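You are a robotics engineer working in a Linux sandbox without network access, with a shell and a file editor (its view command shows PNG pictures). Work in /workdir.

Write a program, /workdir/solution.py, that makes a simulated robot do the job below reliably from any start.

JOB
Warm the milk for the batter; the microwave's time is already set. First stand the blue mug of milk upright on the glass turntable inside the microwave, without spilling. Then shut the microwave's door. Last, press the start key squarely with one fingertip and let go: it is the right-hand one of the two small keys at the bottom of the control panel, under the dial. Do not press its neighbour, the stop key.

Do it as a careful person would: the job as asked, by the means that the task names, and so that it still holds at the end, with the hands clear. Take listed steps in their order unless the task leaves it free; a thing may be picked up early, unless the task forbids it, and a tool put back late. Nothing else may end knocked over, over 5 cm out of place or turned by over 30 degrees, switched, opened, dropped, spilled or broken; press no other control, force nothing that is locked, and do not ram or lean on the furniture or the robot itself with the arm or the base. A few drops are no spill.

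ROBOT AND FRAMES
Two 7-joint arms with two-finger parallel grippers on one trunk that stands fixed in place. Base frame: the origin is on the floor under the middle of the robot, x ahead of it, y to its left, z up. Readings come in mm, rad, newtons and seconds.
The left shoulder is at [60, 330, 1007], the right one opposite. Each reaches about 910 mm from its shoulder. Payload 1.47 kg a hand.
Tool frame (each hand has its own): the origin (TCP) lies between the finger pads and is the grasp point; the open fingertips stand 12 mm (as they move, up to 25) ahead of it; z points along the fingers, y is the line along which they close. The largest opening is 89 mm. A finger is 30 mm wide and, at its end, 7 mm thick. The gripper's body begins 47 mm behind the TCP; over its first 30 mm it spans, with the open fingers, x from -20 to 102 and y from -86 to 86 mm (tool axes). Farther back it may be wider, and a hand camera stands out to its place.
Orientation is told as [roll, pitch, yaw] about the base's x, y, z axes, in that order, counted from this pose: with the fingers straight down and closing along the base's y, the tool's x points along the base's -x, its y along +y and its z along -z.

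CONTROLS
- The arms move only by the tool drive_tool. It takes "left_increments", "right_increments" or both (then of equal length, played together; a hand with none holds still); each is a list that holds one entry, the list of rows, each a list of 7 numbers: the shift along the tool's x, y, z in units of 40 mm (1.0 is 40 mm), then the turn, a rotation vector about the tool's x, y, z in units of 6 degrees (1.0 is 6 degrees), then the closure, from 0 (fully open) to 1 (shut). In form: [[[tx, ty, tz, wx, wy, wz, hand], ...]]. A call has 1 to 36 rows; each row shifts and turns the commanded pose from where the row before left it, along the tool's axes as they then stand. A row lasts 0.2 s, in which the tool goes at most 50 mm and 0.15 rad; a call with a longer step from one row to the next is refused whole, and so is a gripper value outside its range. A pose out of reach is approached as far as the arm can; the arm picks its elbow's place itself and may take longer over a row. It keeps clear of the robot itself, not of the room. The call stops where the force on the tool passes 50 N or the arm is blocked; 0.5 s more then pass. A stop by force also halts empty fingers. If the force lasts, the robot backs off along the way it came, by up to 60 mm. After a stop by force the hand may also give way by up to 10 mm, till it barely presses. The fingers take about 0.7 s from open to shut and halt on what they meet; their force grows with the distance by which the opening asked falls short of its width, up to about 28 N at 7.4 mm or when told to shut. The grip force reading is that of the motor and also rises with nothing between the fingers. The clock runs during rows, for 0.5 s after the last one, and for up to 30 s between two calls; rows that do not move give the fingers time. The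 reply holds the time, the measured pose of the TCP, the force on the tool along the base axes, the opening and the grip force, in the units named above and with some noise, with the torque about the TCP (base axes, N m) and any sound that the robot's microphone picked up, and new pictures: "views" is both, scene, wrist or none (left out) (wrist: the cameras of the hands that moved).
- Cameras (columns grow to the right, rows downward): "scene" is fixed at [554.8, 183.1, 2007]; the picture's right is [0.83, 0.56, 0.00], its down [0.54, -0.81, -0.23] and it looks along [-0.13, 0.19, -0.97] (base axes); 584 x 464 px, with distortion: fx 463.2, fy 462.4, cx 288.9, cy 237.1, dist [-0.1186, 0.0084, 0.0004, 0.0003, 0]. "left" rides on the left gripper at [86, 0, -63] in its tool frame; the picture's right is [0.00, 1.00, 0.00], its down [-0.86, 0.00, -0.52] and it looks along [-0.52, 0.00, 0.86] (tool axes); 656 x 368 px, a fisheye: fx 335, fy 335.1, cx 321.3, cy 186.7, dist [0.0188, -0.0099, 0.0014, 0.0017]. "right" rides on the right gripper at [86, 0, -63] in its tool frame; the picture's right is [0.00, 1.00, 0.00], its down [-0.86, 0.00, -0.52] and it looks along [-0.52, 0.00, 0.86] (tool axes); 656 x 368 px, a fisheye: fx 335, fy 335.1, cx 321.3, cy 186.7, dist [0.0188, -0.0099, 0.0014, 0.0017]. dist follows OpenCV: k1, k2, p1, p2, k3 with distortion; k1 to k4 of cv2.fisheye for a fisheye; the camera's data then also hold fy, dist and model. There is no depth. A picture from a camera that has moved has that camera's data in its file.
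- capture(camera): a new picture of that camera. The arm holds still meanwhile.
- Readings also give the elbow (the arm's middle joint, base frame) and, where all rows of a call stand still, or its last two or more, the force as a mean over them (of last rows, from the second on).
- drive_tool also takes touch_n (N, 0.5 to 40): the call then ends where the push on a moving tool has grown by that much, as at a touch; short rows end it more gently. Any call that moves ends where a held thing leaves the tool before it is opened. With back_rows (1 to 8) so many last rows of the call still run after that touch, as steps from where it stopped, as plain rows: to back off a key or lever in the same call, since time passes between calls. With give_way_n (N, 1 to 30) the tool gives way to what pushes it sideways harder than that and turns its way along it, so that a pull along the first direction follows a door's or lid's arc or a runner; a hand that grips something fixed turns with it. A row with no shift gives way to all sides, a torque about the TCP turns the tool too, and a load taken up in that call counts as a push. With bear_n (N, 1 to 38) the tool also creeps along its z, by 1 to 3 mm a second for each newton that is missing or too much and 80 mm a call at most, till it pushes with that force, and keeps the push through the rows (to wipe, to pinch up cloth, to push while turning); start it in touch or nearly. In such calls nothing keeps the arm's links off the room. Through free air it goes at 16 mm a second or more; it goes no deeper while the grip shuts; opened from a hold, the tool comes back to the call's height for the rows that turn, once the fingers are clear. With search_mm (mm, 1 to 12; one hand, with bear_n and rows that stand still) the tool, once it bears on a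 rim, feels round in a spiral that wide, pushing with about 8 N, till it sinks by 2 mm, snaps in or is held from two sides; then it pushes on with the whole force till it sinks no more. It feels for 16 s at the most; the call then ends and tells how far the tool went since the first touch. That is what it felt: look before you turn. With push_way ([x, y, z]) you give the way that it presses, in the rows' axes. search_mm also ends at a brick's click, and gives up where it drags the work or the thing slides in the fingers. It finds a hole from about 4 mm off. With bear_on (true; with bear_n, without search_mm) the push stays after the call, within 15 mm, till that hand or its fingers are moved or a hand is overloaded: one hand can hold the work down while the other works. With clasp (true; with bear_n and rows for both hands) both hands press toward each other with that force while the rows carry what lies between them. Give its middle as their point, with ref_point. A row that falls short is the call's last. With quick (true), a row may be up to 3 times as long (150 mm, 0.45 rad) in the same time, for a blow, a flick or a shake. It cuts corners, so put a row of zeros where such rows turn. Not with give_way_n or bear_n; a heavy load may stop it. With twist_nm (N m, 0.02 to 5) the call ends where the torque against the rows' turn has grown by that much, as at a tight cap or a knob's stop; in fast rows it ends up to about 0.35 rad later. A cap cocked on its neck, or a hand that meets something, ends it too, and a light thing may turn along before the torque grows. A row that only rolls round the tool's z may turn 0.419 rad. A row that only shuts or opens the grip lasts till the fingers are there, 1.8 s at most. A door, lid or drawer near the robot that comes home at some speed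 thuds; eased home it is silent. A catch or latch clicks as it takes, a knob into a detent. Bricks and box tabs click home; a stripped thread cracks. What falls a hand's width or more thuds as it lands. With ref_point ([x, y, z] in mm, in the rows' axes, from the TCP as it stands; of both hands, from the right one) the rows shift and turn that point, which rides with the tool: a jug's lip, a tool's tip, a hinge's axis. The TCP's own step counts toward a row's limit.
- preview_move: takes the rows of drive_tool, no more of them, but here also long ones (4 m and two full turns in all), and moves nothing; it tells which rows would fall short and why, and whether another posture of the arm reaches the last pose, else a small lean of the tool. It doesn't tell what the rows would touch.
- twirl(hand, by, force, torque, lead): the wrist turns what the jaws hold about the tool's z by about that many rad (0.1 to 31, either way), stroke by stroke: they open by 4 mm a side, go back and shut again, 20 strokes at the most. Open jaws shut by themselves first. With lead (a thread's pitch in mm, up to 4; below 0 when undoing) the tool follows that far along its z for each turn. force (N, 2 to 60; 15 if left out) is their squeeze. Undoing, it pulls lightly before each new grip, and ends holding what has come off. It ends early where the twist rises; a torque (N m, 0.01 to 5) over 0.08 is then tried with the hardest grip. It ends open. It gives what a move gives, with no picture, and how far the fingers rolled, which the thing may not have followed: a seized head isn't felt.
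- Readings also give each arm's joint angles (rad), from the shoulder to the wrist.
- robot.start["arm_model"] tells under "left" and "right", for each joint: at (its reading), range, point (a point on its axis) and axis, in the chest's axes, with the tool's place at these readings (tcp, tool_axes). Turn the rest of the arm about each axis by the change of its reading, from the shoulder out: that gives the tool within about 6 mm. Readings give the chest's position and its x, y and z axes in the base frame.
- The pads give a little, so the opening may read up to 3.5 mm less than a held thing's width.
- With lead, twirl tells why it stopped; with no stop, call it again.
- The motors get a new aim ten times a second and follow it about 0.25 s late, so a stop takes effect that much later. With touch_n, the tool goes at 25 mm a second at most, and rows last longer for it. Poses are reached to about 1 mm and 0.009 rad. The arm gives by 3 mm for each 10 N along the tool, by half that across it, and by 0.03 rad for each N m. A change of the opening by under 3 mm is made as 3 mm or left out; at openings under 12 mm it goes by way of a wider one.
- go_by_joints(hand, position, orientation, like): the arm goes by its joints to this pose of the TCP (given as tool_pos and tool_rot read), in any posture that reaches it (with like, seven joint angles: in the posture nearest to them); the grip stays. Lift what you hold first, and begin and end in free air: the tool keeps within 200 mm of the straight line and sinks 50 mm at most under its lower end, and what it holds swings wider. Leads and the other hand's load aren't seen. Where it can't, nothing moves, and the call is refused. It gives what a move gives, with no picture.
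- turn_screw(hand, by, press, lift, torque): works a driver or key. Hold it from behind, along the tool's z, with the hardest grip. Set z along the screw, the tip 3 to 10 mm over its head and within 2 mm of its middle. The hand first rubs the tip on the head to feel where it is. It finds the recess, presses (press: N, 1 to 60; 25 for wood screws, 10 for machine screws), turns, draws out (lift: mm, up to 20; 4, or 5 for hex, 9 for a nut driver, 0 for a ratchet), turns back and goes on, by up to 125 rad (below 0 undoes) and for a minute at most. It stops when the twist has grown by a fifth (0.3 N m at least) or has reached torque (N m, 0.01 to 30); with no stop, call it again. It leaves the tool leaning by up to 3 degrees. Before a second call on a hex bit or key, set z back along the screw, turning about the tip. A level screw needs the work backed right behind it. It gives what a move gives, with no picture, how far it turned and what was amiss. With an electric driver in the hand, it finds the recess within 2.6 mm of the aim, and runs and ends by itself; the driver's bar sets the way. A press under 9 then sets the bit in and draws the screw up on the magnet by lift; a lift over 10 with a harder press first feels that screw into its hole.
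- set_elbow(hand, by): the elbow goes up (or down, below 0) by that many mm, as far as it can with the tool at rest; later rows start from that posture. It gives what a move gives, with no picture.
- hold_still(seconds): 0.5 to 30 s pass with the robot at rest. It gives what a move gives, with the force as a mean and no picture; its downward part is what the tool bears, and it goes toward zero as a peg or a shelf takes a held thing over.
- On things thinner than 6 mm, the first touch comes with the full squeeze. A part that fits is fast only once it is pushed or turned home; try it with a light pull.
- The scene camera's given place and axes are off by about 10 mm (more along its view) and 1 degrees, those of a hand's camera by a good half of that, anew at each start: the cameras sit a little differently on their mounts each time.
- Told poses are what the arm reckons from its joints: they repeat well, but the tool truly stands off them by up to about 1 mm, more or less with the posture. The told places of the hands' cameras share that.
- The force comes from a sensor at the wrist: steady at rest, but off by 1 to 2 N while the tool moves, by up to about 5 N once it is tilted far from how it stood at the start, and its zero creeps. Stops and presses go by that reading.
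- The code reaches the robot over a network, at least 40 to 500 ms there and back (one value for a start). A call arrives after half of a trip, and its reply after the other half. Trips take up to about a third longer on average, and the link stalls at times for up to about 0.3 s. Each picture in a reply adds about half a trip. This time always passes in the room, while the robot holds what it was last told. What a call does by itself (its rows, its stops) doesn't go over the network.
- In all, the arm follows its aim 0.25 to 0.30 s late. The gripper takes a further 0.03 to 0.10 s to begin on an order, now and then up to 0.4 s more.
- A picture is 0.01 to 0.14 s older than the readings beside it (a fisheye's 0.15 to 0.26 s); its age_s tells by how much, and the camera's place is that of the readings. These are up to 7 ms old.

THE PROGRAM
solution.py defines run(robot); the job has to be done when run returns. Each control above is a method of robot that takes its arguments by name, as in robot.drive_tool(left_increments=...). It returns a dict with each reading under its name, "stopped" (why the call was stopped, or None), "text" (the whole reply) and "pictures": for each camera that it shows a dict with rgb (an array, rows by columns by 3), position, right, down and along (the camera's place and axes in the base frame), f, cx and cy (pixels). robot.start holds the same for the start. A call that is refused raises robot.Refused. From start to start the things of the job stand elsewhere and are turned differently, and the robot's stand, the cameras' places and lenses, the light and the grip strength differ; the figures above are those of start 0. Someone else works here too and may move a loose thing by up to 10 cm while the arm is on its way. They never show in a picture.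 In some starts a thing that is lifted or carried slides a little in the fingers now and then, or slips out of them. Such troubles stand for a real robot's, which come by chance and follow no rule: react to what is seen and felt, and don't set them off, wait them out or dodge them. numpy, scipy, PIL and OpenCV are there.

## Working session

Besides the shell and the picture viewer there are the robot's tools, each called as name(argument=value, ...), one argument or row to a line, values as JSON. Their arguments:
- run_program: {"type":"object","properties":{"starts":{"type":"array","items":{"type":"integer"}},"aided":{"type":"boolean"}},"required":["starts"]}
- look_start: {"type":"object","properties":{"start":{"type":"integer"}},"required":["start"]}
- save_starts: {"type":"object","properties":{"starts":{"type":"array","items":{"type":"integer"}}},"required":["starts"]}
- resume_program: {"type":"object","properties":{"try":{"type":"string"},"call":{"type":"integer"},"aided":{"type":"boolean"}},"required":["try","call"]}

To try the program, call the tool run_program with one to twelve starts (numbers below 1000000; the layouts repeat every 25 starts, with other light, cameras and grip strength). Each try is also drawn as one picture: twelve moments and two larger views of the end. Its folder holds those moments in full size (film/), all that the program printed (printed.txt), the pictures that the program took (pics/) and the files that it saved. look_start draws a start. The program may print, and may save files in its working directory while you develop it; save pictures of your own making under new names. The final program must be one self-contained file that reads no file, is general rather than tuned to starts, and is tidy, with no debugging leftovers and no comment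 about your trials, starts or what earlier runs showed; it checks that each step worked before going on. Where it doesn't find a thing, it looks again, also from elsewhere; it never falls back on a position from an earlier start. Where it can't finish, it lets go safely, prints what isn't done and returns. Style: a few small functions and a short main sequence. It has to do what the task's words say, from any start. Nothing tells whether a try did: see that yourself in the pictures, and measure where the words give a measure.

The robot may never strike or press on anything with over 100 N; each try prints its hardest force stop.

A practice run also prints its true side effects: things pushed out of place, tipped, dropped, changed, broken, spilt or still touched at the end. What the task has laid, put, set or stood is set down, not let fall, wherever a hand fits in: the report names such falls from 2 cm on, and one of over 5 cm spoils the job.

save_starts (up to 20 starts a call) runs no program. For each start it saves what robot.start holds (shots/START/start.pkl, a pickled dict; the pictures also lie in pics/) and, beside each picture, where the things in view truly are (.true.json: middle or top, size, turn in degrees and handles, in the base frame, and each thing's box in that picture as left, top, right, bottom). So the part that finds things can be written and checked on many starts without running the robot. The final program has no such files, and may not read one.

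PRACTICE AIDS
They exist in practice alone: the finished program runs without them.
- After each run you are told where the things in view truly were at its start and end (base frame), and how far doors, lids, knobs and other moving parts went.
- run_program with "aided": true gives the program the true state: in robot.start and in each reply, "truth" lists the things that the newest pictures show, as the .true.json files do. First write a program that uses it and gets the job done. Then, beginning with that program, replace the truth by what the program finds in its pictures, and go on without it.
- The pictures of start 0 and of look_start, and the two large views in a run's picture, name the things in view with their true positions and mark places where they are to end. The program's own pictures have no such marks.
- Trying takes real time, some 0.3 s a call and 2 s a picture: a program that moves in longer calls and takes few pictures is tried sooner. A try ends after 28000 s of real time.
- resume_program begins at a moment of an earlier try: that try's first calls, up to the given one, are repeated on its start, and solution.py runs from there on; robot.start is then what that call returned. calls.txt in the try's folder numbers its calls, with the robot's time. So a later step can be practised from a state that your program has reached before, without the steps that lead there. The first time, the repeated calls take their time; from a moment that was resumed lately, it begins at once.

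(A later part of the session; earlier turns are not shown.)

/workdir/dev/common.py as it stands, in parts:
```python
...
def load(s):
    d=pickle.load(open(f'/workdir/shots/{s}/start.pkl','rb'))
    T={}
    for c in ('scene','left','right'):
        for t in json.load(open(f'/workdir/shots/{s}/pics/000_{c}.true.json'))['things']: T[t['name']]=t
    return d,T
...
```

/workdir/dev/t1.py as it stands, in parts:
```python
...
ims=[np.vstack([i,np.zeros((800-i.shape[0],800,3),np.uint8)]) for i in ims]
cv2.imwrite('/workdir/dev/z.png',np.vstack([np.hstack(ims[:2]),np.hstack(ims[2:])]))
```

```bash
cd /workdir; cat src/40_rig.py; cat dev/aided1.py; cat dev/spy.py; cat dev/build.sh; cat dev/common.py; cat dev/kin0.py; cat dev/offline.py
```

```text
# ---------------------------------------------------------------- moving

FINGERS_DOWN = np.diag([-1.0, 1.0, -1.0])


def rows_along(poses, step, closure):
    """Lists of drive_tool rows through the poses; each list starts and ends gently."""
    moves = np.linalg.inv(poses[:-1]) @ poses[1:]
    twists = Rotation.from_matrix(moves[:, :3, :3]).as_rotvec()
    lengths = np.maximum(np.linalg.norm(moves[:, :3, 3], axis=1), 320 * np.linalg.norm(twists, axis=1))
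    marks = np.r_[0, np.cumsum(lengths + 1e-6)]
    calls = int(np.ceil(marks[-1] / step / 32))
    count = int(np.ceil(marks[-1] / step / calls)) + 4
    speeds = np.minimum(np.minimum(np.arange(count), np.arange(count)[::-1]) + 1, 3)
    shares = np.r_[0, np.cumsum(speeds)] / speeds.sum()
    for call in range(calls):
        at = np.interp((call + shares) / calls * marks[-1], marks, np.arange(len(marks)))
        leg = np.minimum(at.astype(int), len(moves) - 1)
        part = (at - leg)[:, None]
        between = shift(*(moves[leg, :3, 3] * part).T)
        between[:, :3, :3] = Rotation.from_rotvec(twists[leg] * part).as_matrix()
        stops = poses[leg] @ between
        hops = np.linalg.inv(stops[:-1]) @ stops[1:]
        turns = Rotation.from_matrix(hops[:, :3, :3]).as_rotvec(degrees=True)
        yield np.c_[hops[:, :3, 3] / 40, turns / 6, np.full(count, closure)].tolist()


class Rig:
    """The robot with its latest readings."""

    def __init__(self, robot):
        self.robot, self.reading = robot, robot.start
        self.closure = {hand: 0.0 for hand in SIDE}
        self.q = {hand: np.array(robot.start[f"{hand}_joint angles"]) for hand in SIDE}

    def note(self, reply):
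        self.reading = reply
        self.q.update({hand: np.array(reply[f"{hand}_joint angles"]) for hand in SIDE})
        return reply

    def pose(self, hand):
        pose = shift(*self.reading[f"{hand}_tool_pos"])
        pose[:3, :3] = Rotation.from_euler("xyz", self.reading[f"{hand}_tool_rot"]).as_matrix() @ FINGERS_DOWN
        return pose

    def gap(self, hand):
        return self.reading[f"{hand}_finger_gap"]

    def picture(self, camera):
        return self.robot.capture(camera=camera)["pictures"][camera]

    def drive(self, hand, poses, step=14.0, **options):
        """Move the tool through the poses at so many mm a row; tell why it stopped early, or None."""
        poses = np.concatenate([self.pose(hand)[None], np.reshape(poses, (-1, 4, 4))])
        for rows in rows_along(poses, step, self.closure[hand]):
            reply = self.note(self.robot.drive_tool(**{f"{hand}_increments": [rows]}, **options))
            if reply["stopped"]:
                return reply["stopped"]
        return None

    def grip(self, hand, closure):
        if closure != self.closure[hand]:
            self.closure[hand] = closure
            self.note(self.robot.drive_tool(**{f"{hand}_increments": [[[0.0] * 6 + [closure]] * 4]}))

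    def hop(self, hand, q, slack=0.15):
        """Go to a posture nearby: drive the tool there, then swing the elbow into its place."""
        poses = tool_at(hand, np.linspace(self.q[hand], q, 8))
        stopped = self.drive(hand, poses[1:], 40)
        if not stopped and abs(q - self.q[hand]).max() > slack:
            angles = Rotation.from_matrix(poses[-1, :3, :3] @ FINGERS_DOWN).as_euler("xyz")
            with suppress(self.robot.Refused):
                stopped = self.note(self.robot.go_by_joints(
                    hand=hand, position=poses[-1, :3, 3].tolist(), orientation=angles.tolist(),
                    like=q.tolist()))["stopped"]
        if stopped:
            raise Failed(f"the {hand} arm met something ({stopped})")
        elbows = link_poses(hand, np.array([q, self.q[hand]]))[:, 3:6, :3, 3]
        return np.linalg.norm(elbows[0] - elbows[1], axis=1).max() < 45 and abs(q - self.q[hand]).max() < 1

    def travel(self, world, hand, goal):
        """Take an empty hand through free air to a posture; tell whether it got there."""
        for _ in range(4):
            route = find_route(world, hand, goal, self.gap(hand))
            if route is None:
                return False
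            hops = [q for a, b in zip(route, route[1:])
                    for q in np.linspace(a, b, int(abs(b - a).max() / 0.6) + 2)[1:]]
            if all(self.hop(hand, q) for q in hops[:-1]) and self.hop(hand, goal, 0.05):
                return True
        return False

    def rest(self, world, hand):
        if np.linalg.norm(self.pose(hand)[:3, 3] - tool_at(hand, world.rest[hand])[:3, 3]) > 30:
            if not self.travel(world, hand, world.rest[hand]):
                raise Failed(f"the {hand} arm found no way to its rest")

    def begin(self, world, plan, closure=0.0):
        """Rest the other arm and bring the plan's hand to its first pose."""
        self.rest(world, OTHER[plan.hand])
        self.grip(plan.hand, closure)
        return self.travel(world, plan.hand, plan.start)


import pickle, time
np.set_printoptions(precision=2,suppress=True,linewidth=170)
LOG=[]
class Spy:
    def __init__(s,r): s.r=r; s.start=r.start; s.Refused=r.Refused; s.truth={}; s.tag=''; s.take(r.start); LOG.append(('start','',{},r.start))
    def take(s,rep):
        for t in rep.get('truth',[]): s.truth[t['name']]=t
    def __getattr__(s,n):
        def f(**k):
            try: rep=getattr(s.r,n)(**k)
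            except s.Refused as e: print('REFUSED',n,e); raise
            s.take(rep); LOG.append((n,s.tag,k,rep))
            if 't' in rep and n!='capture':
                h=k.get('hand') or ('left' if 'left_increments' in k else 'right')
                extra=[l for l in rep['text'].split('\n') if not l.startswith(('left_','right_','chest','t:','right joints allow','left joints allow'))]
                d=np.array(rep[h+'_joint angles'])-k['like'] if n=='go_by_joints' else None
                if d is None or abs(d).max()>.15 or extra: print(' ',len(LOG)-1,n[:5],h[0],'t',rep['t'],rep[h+'_tool_pos'],'F',rep[h+'_contact_force'],'gap',rep[h+'_finger_gap'],'' if d is None else d,extra)
            return rep
        return f
def true_state(spy,world):
    m=spy.truth['mug']; world.mug=upright(m['centre'][0],m['centre'][1],m['foot_top_z'][0],rad(m['yaw']))@shift(-19); world.door=rad(spy.truth['microwave door']['now'])
def look(rig,world,tag,target,dist,el,hands=('left','right'),heading=0):
    p=choose(world,view_options(world,target,dist,rad(el),200,heading),hands,tries=800,shortlist=30)
    print('look',tag,p and (p.hand,round(p.cost,2)))
    if p and rig.begin(world,p):
        rig.robot.tag=tag; rig.picture(p.hand); true_state(rig.robot,world); return p.hand
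def run(robot):
    spy=Spy(robot); rig=Rig(spy); T=spy.truth
    p=np.array(T['microwave door']['pivot'][:2]); d=np.array(T['microwave start button']['centre'][:2])-p
    cam=robot.start['pictures']['scene']['position']
    w=World(upright(*p,0,np.arctan2(d[1],d[0])-np.arctan2(-453.4,-1.2)),0,None,rig.q,{},np.vstack([TRUNK,[box(*[(c-60,c+60) for c in cam])]]))
    true_state(spy,w); w.rest={h:rest_posture(w,h) for h in SIDE}
    def snap(tag,c):
        spy.tag=tag; rig.picture(c); true_state(spy,w); m=spy.truth['mug']
        if tag in('pregrasp','held','lifted','front','hover'):
            print('   ',tag,'mug in tool',(np.linalg.inv(rig.pose(c))@[*m['centre'],1])[:3],'tilt',m['tilt'],m['foot_top_z'])
    try:
        for h in SIDE: rig.rest(w,h)
        snap('rest','scene')
        look(rig,w,'survey',(15,-260,1040),450,30)
        for k in range(5):
            m=np.linalg.inv(w.oven)@w.mug
            look(rig,w,'mugtop',m[:3,3]+[0,0,60],260,58)
            way=draw_insertions(w,500); p=len(way['x']) and choose(w,carry_options(w,way)); inside=bool(p)
            if not p or p.cost>3.5:
                way=draw_regrasps(w,1000); p=choose(w,carry_options(w,way)); inside=False
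            h=p.hand; print('carry',inside,h,round(p.cost,2),{k:round(float(v[p.index]),2) for k,v in way.items()})
            old=w.mug
            if not rig.begin(w,p): print('no way'); continue
            snap('pregrasp',h)
            if np.linalg.norm(old[:3,3]-w.mug[:3,3])>2: print('MUG MOVED',w.mug[:3,3]-old[:3,3]); continue
            tr,al=follow(h,rig.q[h][None],p.path[None]); print('alive',al)
            rig.drive(h,p.path[:GRASP+1],touch_n=8); rig.grip(h,1.); snap('held',h)
            if abs(rig.gap(h)-76)>5: print('MISSED'); return
            rig.drive(h,p.path[GRASP+1],4); snap('lifted',h)
            rig.drive(h,p.path[GRASP+2:GRASP+18]); snap('front',h)
            rig.drive(h,p.path[GRASP+18:RELEASE]); snap('hover',h)
            if len(al): print('posture err',rig.q[h]-tr[0,RELEASE-1])
            rig.drive(h,shift(z=-8)@p.path[RELEASE],1.2,touch_n=3)
            rig.grip(h,0.); rig.drive(h,p.path[RELEASE+1:]); snap('left',h); snap('left','scene')
            print('mug',spy.truth['mug'])
            if inside: break
        look(rig,w,'inside',TURNTABLE+[0,0,45],400,20,(h,))
        for last in (rad(45),0):
            p=choose(w,door_options(w,last,500))
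            if p is None:
                print('no door plan; ignoring the column'); LINK_RADII[LINK_OF_BALL==0]-=30
                p=choose(w,door_options(w,last,500))
                if p is None: print('still none'); return
            h=p.hand; print('door',h,p.cost,rig.begin(w,p,1.))
            s=rig.drive(h,p.path[:-2],touch_n=12)
            if last==0:
                rig.drive(h,w.oven@shift(14)@np.linalg.inv(w.oven)@p.path[-3],1.2,touch_n=30)
            rig.drive(h,p.path[-1]); snap('door','scene'); snap('door',h); print('door',spy.truth['microwave door']['now'])
            if s and last>0: print('door blocked'); return
        rig.grip(h,0.)
        look(rig,w,'shut',(0,-330,1060),380,25)
        p=choose(w,key_options(w,300)); h=p.hand; print('key',h,p.cost,rig.begin(w,p))
        print(rig.q[h]-p.start); snap('prekey',h)
        rig.drive(h,w.oven@shift(-4)@np.linalg.inv(w.oven)@p.path[-1],4)
        rig.drive(h,w.oven@shift(8)@np.linalg.inv(w.oven)@p.path[-1],.6,touch_n=7); snap('key',h)
        rig.drive(h,p.path[0],6); print(rig.q[h]-p.start); snap('postkey',h)
        look(rig,w,'running',(0,-330,1060),380,25,(h,)); snap('running','scene')
        rig.rest(w,h)
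    finally:
        pickle.dump(LOG,open('log.pkl','wb'))


import pickle, time
np.set_printoptions(precision=2,suppress=True,linewidth=170)
LOG=[]
class Spy:
    def __init__(s,r): s.r=r; s.start=r.start; s.Refused=r.Refused; s.truth={}; s.tag=''; s.take(r.start); LOG.append(('start','',{},r.start))
    def take(s,rep):
        for t in rep.get('truth',[]): s.truth[t['name']]=t
    def __getattr__(s,n):
        def f(**k):
            try: rep=getattr(s.r,n)(**k)
            except s.Refused as e: print('REFUSED',n,e); raise
            s.take(rep); LOG.append((n,s.tag,k,rep))
            if 't' in rep and n!='capture':
                h=k.get('hand') or ('left' if 'left_increments' in k else 'right')
                extra=[l for l in rep['text'].split('\n') if not l.startswith(('left_','right_','chest','t:','right joints allow','left joints allow'))]
                d=np.array(rep[h+'_joint angles'])-k['like'] if n=='go_by_joints' else None
                if (d is not None and abs(d).max()>.15) or extra: print(' ',len(LOG)-1,n[:5],h[0],'t',rep['t'],rep[h+'_tool_pos'],'F',rep[h+'_contact_force'],'gap',rep[h+'_finger_gap'],'' if d is None else d,extra)
            return rep
        return f
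def true_state(spy,world):
    m=spy.truth['mug']; world.mug=upright(m['centre'][0],m['centre'][1],m['foot_top_z'][0],rad(m['yaw']))@shift(-19); world.door=rad(spy.truth['microwave door']['now'])
def look(rig,world,tag,target,dist,el,hands=('left','right'),heading=0):
    p=choose(world,view_options(world,target,dist,rad(el),200,heading),hands,tries=800,shortlist=30)
    print('look',tag,p and (p.hand,round(p.cost,2)))
    if p and rig.begin(world,p):
        rig.robot.tag=tag; rig.picture(p.hand); true_state(rig.robot,world); return p.hand

def setup(robot):
    spy=Spy(robot); rig=Rig(spy); T=spy.truth
    p=np.array(T['microwave door']['pivot'][:2]); d=np.array(T['microwave start button']['centre'][:2])-p
    cam=robot.start['pictures']['scene']['position']
    w=World(upright(*p,0,np.arctan2(d[1],d[0])-np.arctan2(-453.4,-1.2)),0,None,rig.q,{},np.vstack([TRUNK,[box(*[(c-60,c+60) for c in cam])]]))
    true_state(spy,w); w.rest={h:rest_posture(w,h) for h in SIDE}
    return spy,rig,w
#!/bin/bash
# build.sh [extra files]: concatenates src into dev/sol.py and solution.py
cd /workdir; cat src/*.py > dev/sol.py; cat dev/sol.py "$@" > solution.py
import pickle,numpy as np,cv2,json
np.set_printoptions(precision=1,suppress=True,linewidth=160)
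def load(s):
    d=pickle.load(open(f'/workdir/shots/{s}/start.pkl','rb'))
    T={}
    for c in ('scene','left','right'):
        for t in json.load(open(f'/workdir/shots/{s}/pics/000_{c}.true.json'))['things']: T[t['name']]=t
    return d,T
def Rz(a): return np.array([[np.cos(a),-np.sin(a),0],[np.sin(a),np.cos(a),0],[0,0,1]])
def true_oven(T):
    """origin: door pivot (z=0), x into the oven, y to the left"""
    p=np.array(T['microwave door']['pivot'][:2]); b=np.array(T['microwave start button']['centre'][:2])
    d=b-p
    yaw=np.arctan2(d[1],d[0])-np.arctan2(-453.3,-1.2)
    yaw=(yaw+np.pi)%(2*np.pi)-np.pi
    return np.array([p[0],p[1],yaw])
def to_oven(o,p):
    p=np.array(p,float); return Rz(-o[2])@(p-np.array([o[0],o[1],0]))
def from_oven(o,p):
    p=np.array(p,float); return p@Rz(o[2]).T+np.array([o[0],o[1],0])
from common import *
from scipy.spatial.transform import Rotation as Rot
def project(cam,P):
    P=np.asarray(P,float)-cam['position']
    x,y,z=P@cam['right'],P@cam['down'],P@cam['along']
    k=cam['dist']
    if cam['model']=='fisheye':
        r=np.hypot(x,y)+1e-9; t=np.arctan2(r,z); t2=t*t
        s=t*(1+t2*(k[0]+t2*(k[1]+t2*(k[2]+t2*k[3]))))/r
        u,v=x*s,y*s
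    else:
        z=np.maximum(z,1e-3);x,y=x/z,y/z; r2=np.minimum(x*x+y*y,2.)
        s=1+r2*(k[0]+r2*(k[1]+r2*k[4]))
        u=x*s+2*k[2]*x*y+k[3]*(r2+2*x*x); v=y*s+k[2]*(r2+2*y*y)+2*k[3]*x*y
    return np.stack([cam['f']*u+cam['cx'],cam['fy']*v+cam['cy']],-1)
def poe(m,q):
    T=np.eye(4); out=[]
    for a,p,d in zip(m['axis'],m['point'],np.array(q)-m['at']):
        a=np.array(a)/np.linalg.norm(a); R=Rot.from_rotvec(a*d).as_matrix()
        S=np.eye(4); S[:3,:3]=R; S[:3,3]=p-R@p
        T=T@S; out.append(T)
    return out
if __name__=='__main__':
  for s in (0,1,7):
    d,T=load(s)
    for h in('left','right'):
        m=d['arm_model'][h]
        Ts=poe(m,np.zeros(7))
        print(h)
        for i in range(7): print(Ts[i][:3,:3]@m['point'][i]+Ts[i][:3,3],np.round(Ts[i][:3,:3]@m['axis'][i],3).tolist())
        print(Ts[6][:3,:3]@m['tcp']+Ts[6][:3,3],np.round(Ts[6][:3,:3]@np.array(m['tool_axes']).T,3).tolist())
import sys,time
import common as C
from sol import *
def true_world(s):
    d,T=C.load(s);o=C.true_oven(T);m=T['mug']
    cam=d['pictures']['scene']['position']
    w=World(upright(o[0],o[1],0,o[2]),DOOR_OPEN,upright(m['centre'][0],m['centre'][1],910,rad(m['yaw']))@shift(-19),{h:np.array(d[h+'_joint angles']) for h in SIDE},{},np.vstack([TRUNK,[box(*[(c-60,c+60) for c in cam])]]))
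    w.rest={h:rest_posture(w,h) for h in SIDE}
    return w
def desc(p,way=None):
    if p is None: return 'NONE'
    s='%s c=%.2f'%(p.hand,p.cost)
    if way: s+=' '+' '.join('%s=%.0f'%(k[:6],np.degrees(v[p.index]) if k in('pitch','roll','heading','last_heading') else v[p.index]) for k,v in way.items() if k in('pitch','roll','heading','last_heading','x','y'))
    return s
if __name__=='__main__':
  for s in map(int,sys.argv[1:]):
    w=true_world(s);t=time.time();out=[]
    for h in SIDE:
        r=find_route(w,h,w.rest[h],89);out.append('rest %s q1=%.1f n=%s'%(h[0],w.rest[h][0],r and len(r)));w.q[h]=w.rest[h]
    for k in range(4):
        way=draw_insertions(w,500);o=carry_options(w,way);p=choose(w,o);out.append('IN '+desc(p,way))
        if p: break
        way=draw_regrasps(w,1000);o=carry_options(w,way);p=choose(w,o);out.append('TURN '+desc(p,way))
        if not p: break
        m=o.movers[p.index,-1,0];w.mug=upright(m[0],m[1],910,m[6]);out.append('h=%.0f'%np.degrees(wrap(m[6]-yaw_of(w.oven))))
    w.mug=w.oven@shift(*TURNTABLE)
    
    p=choose(w,door_options(w,rad(45),600));out.append('door45 '+desc(p));w.door=rad(45)
    p=choose(w,door_options(w,0,300));out.append('door0 '+desc(p));w.door=0
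    p=choose(w,key_options(w,40));out.append('key '+desc(p))
    print(s,'%.0fs'%(time.time()-t),' | '.join(out),flush=True)
```

```bash
cd /workdir; cat dev/fitdims.py; cat dev/mont.py; ls runs; ls runs/007_start1 runs/007_start1/pics; cat shots/0/pics/000_scene.true.json | head -c 2500
```

```text
from t3 import *
from scipy.optimize import least_squares
from scipy import ndimage as ndi
import sys
D=dict(xm=30,xp=1,fl=-16,fr=-373,fb=932,ft=1182,ml=-30,mr=-360,mb=947,mt=1165,pl=-380,pr=-483,pb=924,pt=1192,bl=-12,xb=380,R=154,dr=376,d0=0,dt=30,db=926,dz=1192,ce=-135,dialr=20,dialx=-21,
  fy=44.4,fx=15,fz=12,fo=51.4,cl=-5)
def seg(a,b,n=8): 
    a,b=np.array(a,float),np.array(b,float); t=np.linspace(.08,.92,n)[:,None]; return a+(b-a)*t,np.tile((b-a)/np.linalg.norm(b-a),(n,1))
def model(D,kind):
    g=type('o',(),D); E={}
    E['ft']=seg((g.xm,g.fl,g.ft),(g.xm,g.fr,g.ft));E['fb']=seg((g.xm,g.fl,g.fb),(g.xm,g.fr,g.fb));E['fl']=seg((g.xm,g.fl,g.fb),(g.xm,g.fl,g.ft))
    if kind=='w':
        E['mt']=seg((g.xm,g.ml,g.mt),(g.xm,g.mr,g.mt));E['mb']=seg((g.xm,g.ml,g.mb),(g.xm,g.mr,g.mb));E['ml']=seg((g.xm,g.ml,g.mb),(g.xm,g.ml,g.mt));E['mr']=seg((g.xm,g.mr,g.mb),(g.xm,g.mr,g.mt))
        a=np.linspace(0,6.28,24,endpoint=False);c,s=np.cos(a),np.sin(a)
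        E['tt']=(np.c_[195+g.R*c,-195+g.R*s,962+0*a],np.c_[-s,c,0*a])
        E['dial']=(np.c_[g.dialx+0*a,-431.5+g.dialr*c,1067+g.dialr*s],np.c_[0*a,-s,c])
    E['pl']=seg((g.xp,g.pl,g.pb),(g.xp,g.pl,g.pt));E['pr']=seg((g.xp,g.pr,g.pb),(g.xp,g.pr,g.pt));E['pb']=seg((g.xp,g.pl,g.pb),(g.xp,g.pr,g.pb))
    E['tl']=seg((g.xm,g.bl,g.pt),(g.xb,g.bl,g.pt));E['tr']=seg((g.xm,g.pr,g.pt),(g.xb,g.pr,g.pt));E['tb']=seg((g.xb,g.bl,g.pt),(g.xb,g.pr,g.pt));E['br']=seg((g.xm,g.pr,g.pb),(g.xb,g.pr,g.pb))
    E['ce']=seg((g.ce,-20,910),(g.ce,-900,910),16)
    R=Rz(np.radians(-100))
    for n,a,b in [('dto',(0,-g.d0,g.dz),(0,-g.dr,g.dz)),('dbi',(g.dt,-g.d0,g.db),(g.dt,-g.dr,g.db)),('dei',(g.dt,-g.dr,g.db),(g.dt,-g.dr,g.dz)),('dhi',(g.dt,-g.d0,g.db),(g.dt,-g.d0,g.dz))]:
        E[n]=seg(R@a,R@b)
    return E
def fingers(D):
    g=type('o',(),D);E={}
    for s in(1,-1):
        E['a%d'%s]=seg((g.fx,s*g.fy,g.fz),(-g.fx,s*g.fy,g.fz));E['b%d'%s]=seg((-g.fx,s*g.fy,g.fz),(-g.fx,s*g.fy,-15))
        E['c%d'%s]=seg((g.fx,s*(g.fy+2),g.fz),(g.fx,s*g.fo,g.fz),4);E['d%d'%s]=seg((g.fx,s*g.fo,g.fz),(g.fx,s*g.fo,1))
    return E
def corrected(cam,m):
    c=dict(cam);A=np.array([cam['right'],cam['down'],cam['along']]).T
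    B=A@Rot.from_rotvec(np.radians(m[3:])).as_matrix()
    c['position']=cam['position']+A@m[:3];c['right'],c['down'],c['along']=B.T;return c
def hidden(P,eye,D):
    g=type('o',(),D); out=np.zeros(len(P),bool)
    for R,lo,hi in [(np.eye(3),(g.xp,g.pr,g.pb),(g.xb,g.pl,g.pt)),(np.eye(3),(g.xm,g.pr,g.mt),(g.xb,g.bl,g.pt)),(np.eye(3),(g.xm,g.ml,g.pb),(g.xb,g.bl,g.pt)),(np.eye(3),(g.xm,g.pr,g.pb),(g.xb,g.mr,g.pt)),(Rz(np.radians(-100)),(0,-g.dr,g.db),(g.dt,0,g.dz))]:
        p=P@R;d=eye@R-p;lo=np.array(lo)+1.5;hi=np.array(hi)-1.5
        t0=(lo-p)/d;t1=(hi-p)/d;a=np.minimum(t0,t1).max(1);b=np.maximum(t0,t1).min(1);out|=(b>np.maximum(a,0))&(a<1)
    return out
TOOLCAM=dict(position=np.array([86,0,-63.]),right=np.array([0,1.,0]),down=np.array([-.8552,0,-.5184]),along=np.array([-.5184,0,.8552]))
def search(gray,cam,P,Tn,reach):
    u=project(cam,P);t=project(cam,P+Tn)-u;t/=np.linalg.norm(t,axis=1)[:,None];n=t[:,::-1]*[1,-1]
    s=np.arange(-reach-1,reach+1.01,.25)
    pts=u[:,None,None]+n[:,None,None]*s[None,:,None,None]+t[:,None,None]*np.array([-2,-1,0,1,2])[None,None,:,None]
    v=ndi.map_coordinates(gray,[pts[...,1],pts[...,0]],order=1,cval=np.nan).mean(2)
    gr=np.abs(v[:,8:]-v[:,:-8]);ok=np.isfinite(gr).all(1);gr=np.nan_to_num(gr);i=gr.argmax(1)
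    ok&=(gr.max(1)>8)&(i>0)&(i<gr.shape[1]-1)
    return u+n*s[4:-4][i][:,None],n,ok
views=[]
for v in V: views.append(dict(cam=v,o=o,kind='w',m=0))
for i,s in enumerate(range(25)):
    d,T=load(s); views.append(dict(cam=d['pictures']['scene'],o=true_oven(T),kind='s',m=i+1))
for v in views: v['gray']=ndi.gaussian_filter(v['cam']['rgb'].mean(2),.6)
views.append(dict(cam={**V[6],**TOOLCAM},kind='f',m=0,gray=views[6]['gray']))
M=np.zeros((26,6));M[0,0]=-3.5;keys=list(D);D0=dict(D)
def pts(v,D):
    E=fingers(D) if v['kind']=='f' else model(D,v['kind'])
    P=np.vstack([e[0] for e in E.values()]);Tn=np.vstack([e[1] for e in E.values()]);names=sum([[k]*len(e[0]) for k,e in E.items()],[])
    if v['kind']=='f': return P,Tn,P,names
    return from_oven(v['o'],P),Tn@Rz(v['o'][2]).T,P,names
for it,reach in enumerate([9,7,5,4,3,2,2]):
    for v in views:
        P,Tn,Pl,names=pts(v,D);c=corrected(v['cam'],M[v['m']])
        v['tg'],v['n'],ok=search(v['gray'],c,P,Tn,reach)
        if v['kind']!='f': ok&=~hidden(Pl,to_oven(v['o'],c['position']),D)
        v['ok']=ok
    def rv(v,D,m): return ((project(corrected(v['cam'],m),pts(v,D)[0])-v['tg'])*v['n']).sum(1)[v['ok']]
    for rep in range(2):
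        nD=len(keys);N=nD+26*6;H=np.zeros((N,N));b=np.zeros(N)
        for v in views:
            m=M[v['m']];r=rv(v,D,m);J=np.zeros((len(r),N))
            for j,k in enumerate(keys):
                if it>=1: J[:,j]=(rv(v,{**D,k:D[k]+.1},m)-r)/.1
            for j in range(6): J[:,nD+6*v['m']+j]=(rv(v,D,m+np.eye(6)[j]*.01)-r)/.01
            w=1/(1+(r/(reach*.3))**2);H+=J.T@(J*w[:,None]);b+=J.T@(w*r)
        sig=np.r_[[1 if k in('fy','fx') else 30 for k in keys],[4,4,4,.5,.5,.5],np.tile([10,10,15,1,1,1],25)]
        x=np.r_[[D[k]-D0[k] for k in keys],M.ravel()]
        dx=-np.linalg.solve(H+np.diag(1/sig**2),b+x/sig**2)
        for j,k in enumerate(keys): D[k]+=dx[j]
        M+=dx[nD:].reshape(26,6)
print({k:round(float(v),1) for k,v in D.items()});print(M[0].round(2).tolist(),M[1:].std(0),M[1:].mean(0))
pickle.dump((D,M),open('dims.pkl','wb'))
ims=[]
for i in (0,1,8,9+1,9+14,9+19):
    v=views[i];c=corrected(v['cam'],M[v['m']]);im=cv2.resize(v['cam']['rgb'][...,::-1],None,fx=1.4,fy=1.4,interpolation=cv2.INTER_CUBIC);im=(255*(im/255.)**.7).astype(np.uint8)
    for u,ok in zip(project(c,pts(v,D)[0]),v['ok']): cv2.circle(im,tuple(((u+.5)*1.4).astype(int)),1,(0,255,0) if ok else (0,0,255),-1)
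    ims.append(np.pad(im,((0,650-im.shape[0]),(0,920-im.shape[1]),(0,0))))
cv2.imwrite('z.png',np.vstack([np.hstack(ims[i:i+2]) for i in(0,2,4)]))
import sys,cv2,numpy as np
out,cols,scale=sys.argv[1],int(sys.argv[2]),float(sys.argv[3])
ims=[]
for f in sys.argv[4:]:
    im=cv2.imread(f); im=cv2.resize(im,None,fx=scale,fy=scale,interpolation=cv2.INTER_AREA if scale<1 else cv2.INTER_CUBIC)
    cv2.putText(im,'/'.join(f.split('/')[-3:]).replace('/pics','')[:-4],(4,14),0,.45,(0,255,255),1); ims.append(im)
H=max(i.shape[0] for i in ims);W=max(i.shape[1] for i in ims)
ims=[np.pad(i,((0,H-i.shape[0]),(0,W-i.shape[1]),(0,0))) for i in ims]
while len(ims)%cols: ims.append(ims[0]*0)
cv2.imwrite(out,np.vstack([np.hstack(ims[i:i+cols]) for i in range(0,len(ims),cols)]))
002_start1
004_start23
005_start23
006_start0
007_start1
007_start11
007_start12
007_start14
007_start15
007_start17
007_start2
007_start21
007_start22
007_start24
007_start4
007_start7
008_start17
009_start1
010_start1
011_start24
012_start17
runs/007_start1:
calls.txt
film
film.png
log.pkl
pics
printed.txt
solution.py

runs/007_start1/pics:
000_left.json
000_left.png
000_right.json
000_right.png
000_scene.json
000_scene.png
011_scene.json
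011_scene.png
014_left.json
014_left.png
029_right.json
029_right.png
039_right.json
039_right.png
043_right.json
043_right.png
045_right.json
045_right.png
048_right.json
048_right.png
050_right.json
050_right.png
055_right.json
055_right.png
057_scene.json
057_scene.png
072_left.json
072_left.png
087_right.json
087_right.png
091_right.json
091_right.png
093_right.json
093_right.png
095_right.json
095_right.png
098_right.json
098_right.png
103_right.json
103_right.png
105_scene.json
105_scene.png
117_right.json
117_right.png
131_scene.json
131_scene.png
132_right.json
132_right.png
141_scene.json
141_scene.png
142_right.json
142_right.png
152_left.json
152_left.png
166_right.json
166_right.png
170_right.json
170_right.png
172_right.json
172_right.png
188_right.json
188_right.png
189_scene.json
189_scene.png
{"time_s": 0.0, "things": [{"name": "mug", "centre": [802.0, 262.0, 957.0], "size": [116.0, 78.0, 95.0], "yaw": -21.0, "tilt": 0, "foot_top_z": [910.0, 1005.0], "handles": [[852.0, 243.0, 965.0]], "box": [374, 352, 421, 401]}, {"name": "microwave plate", "top": [609.0, 787.0, 962.0], "size": [218.0, 218.0], "yaw": -43.0}, {"name": "microwave door", "centre": [194.0, 652.0, 1061.0], "handles": [[35.0, 596.0, 1061.0]], "moves": "turns", "axis": [0.0, 0.0, -1.0], "pivot": [334.0, 776.0, 1055.0], "now": 100.0, "shut_open": [0.0, 100.0], "box": [199, 40, 360, 124]}, {"name": "microwave start button", "centre": [665.0, 467.0, 959.0], "handles": [[664.0, 466.0, 959.0]], "moves": "slides", "axis": [0.68, 0.74, 0.0], "now": -0.0, "shut_open": [0.0, 2.0], "box": [392, 262, 399, 275]}, {"name": "microwave stop button", "centre": [633.0, 497.0, 959.0], "handles": [[632.0, 496.0, 959.0]], "moves": "slides", "axis": [0.68, 0.74, 0.0], "now": -0.0, "shut_open": [0.0, 2.0], "box": [387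, 243, 393, 257]}, {"name": "microwave time dial", "centre": [643.0, 475.0, 1067.0], "handles": [[642.0, 474.0, 1067.0]], "moves": "turns", "axis": [0.68, 0.74, 0.0], "pivot": [651.0, 484.0, 1067.0], "now": 30.0, "shut_open": [0.0, 330.0], "box": [392, 240, 408, 261]}]}
```

View /workdir/dev/m0.png

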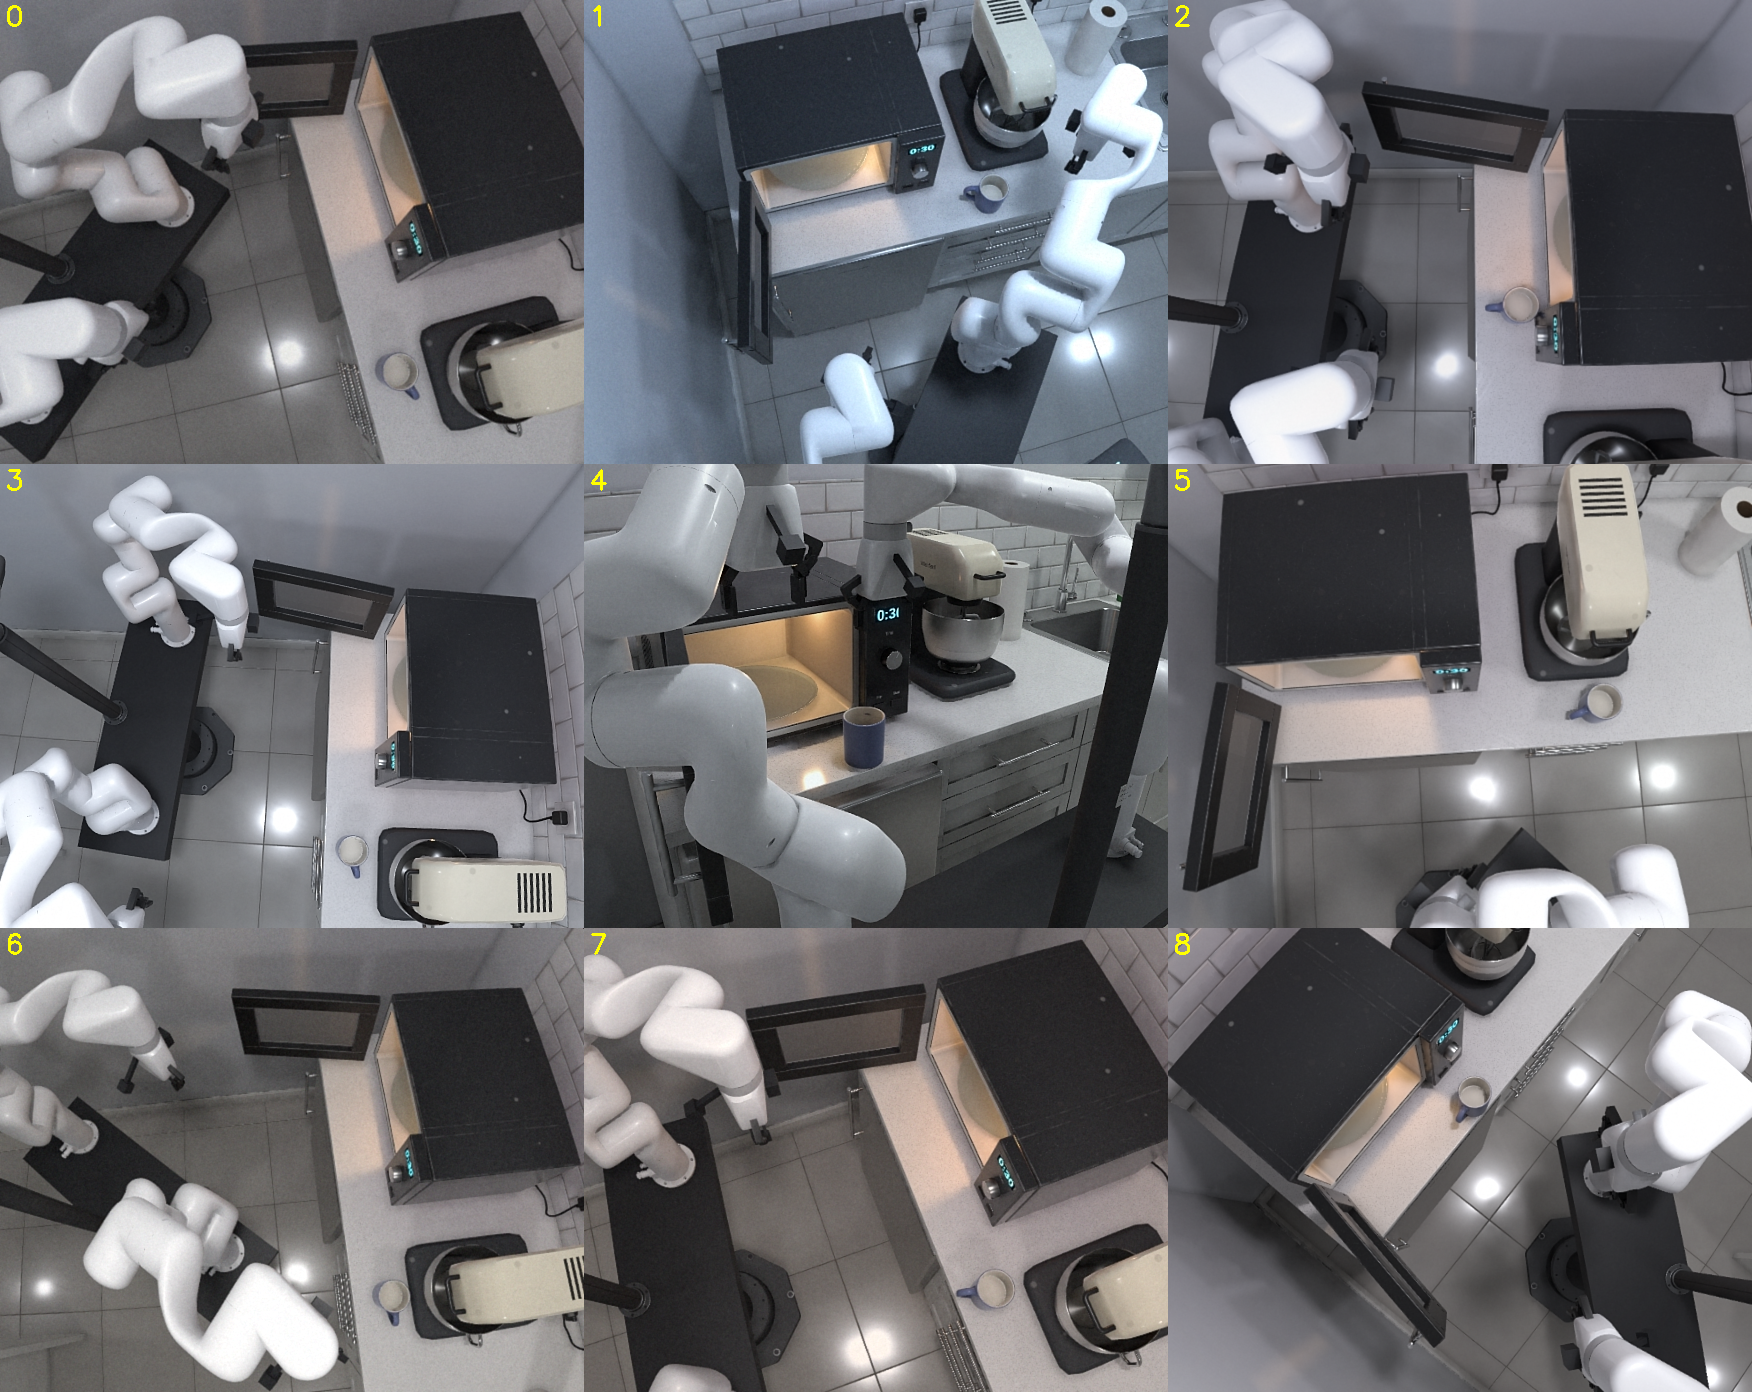

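```bash
cd /workdir/dev; cat > logs.py <<'EOF'
import pickle,numpy as np,cv2,glob
def log(run): return pickle.load(open(f'/workdir/runs/{run}/log.pkl','rb'))
def pics(run):
    out=[]
    for i,(m,tag,k,rep) in enumerate(log(run)):
        for c,p in rep.get('pictures',{}).items(): out.append((i,tag,c,p,rep))
    return out
RUNS=['006_start0']+['007_start%d'%s for s in (1,2,4,7,11,12,14,15,17,21,22,24)]
def mont(ims,cols,out='/workdir/dev/z.png'):
    H=max(i.shape[0] for i in ims);W=max(i.shape[1] for i in ims)
    ims=[np.pad(i,((0,H-i.shape[0]),(0,W-i.shape[1]),(0,0))) for i in ims]
    while len(ims)%cols: ims.append(ims[0]*0)
    cv2.imwrite(out,np.vstack([np.hstack(ims[i:i+cols]) for i in range(0,len(ims),cols)])[...,::-1])
def label(im,t):
    im=np.ascontiguousarray(im).copy(); cv2.putText(im,t,(4,14),0,.5,(255,255,0),1); return im
EOF
python3 -c "
from logs import *
P=pics('007_start11')
print([(i,t,c) for i,t,c,p,r in P])
print({k:(v if not hasattr(v,'shape') or v.size<10 else v.shape) for k,v in P[5][3].items()}); print(P[5][4].keys()); print(P[5][4]['text'])
mont([label(p['rgb'],'%d %s %s'%(i,t,c)) for i,t,c,p,r in P if c!='scene'][:18],3)
"
```

```text
[(0, '', 'scene'), (0, '', 'right'), (0, '', 'left'), (9, 'rest', 'scene'), (16, 'survey', 'left'), (28, 'mugtop', 'right'), (43, 'pregrasp', 'left'), (46, 'held', 'left'), (48, 'lifted', 'left'), (50, 'front', 'left'), (52, 'hover', 'left'), (56, 'left', 'left'), (57, 'left', 'scene'), (59, 'inside', 'left'), (67, 'door', 'scene'), (68, 'door', 'left'), (78, 'door', 'scene'), (79, 'door', 'left'), (85, 'shut', 'left'), (100, 'prekey', 'right'), (103, 'key', 'right'), (105, 'postkey', 'right'), (108, 'running', 'right'), (109, 'running', 'scene')]
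{'position': array([ 403. ,  -38.3, 1221.8]), 'right': array([ 0.1697, -0.9855, -0.0021]), 'down': array([-0.876 , -0.1498, -0.4585]), 'along': array([ 0.4515,  0.0797, -0.8887]), 'f': 335.0, 'cx': 321.3, 'cy': 186.7, 'fy': 335.1, 'dist': array([ 0.0188, -0.0099,  0.0014,  0.0017]), 'model': 'fisheye', 'age_s': 0.244, 'rgb': (368, 656, 3)}
dict_keys(['stopped', 'text', 'taken', 'truth', 'pictures'])
taken
```

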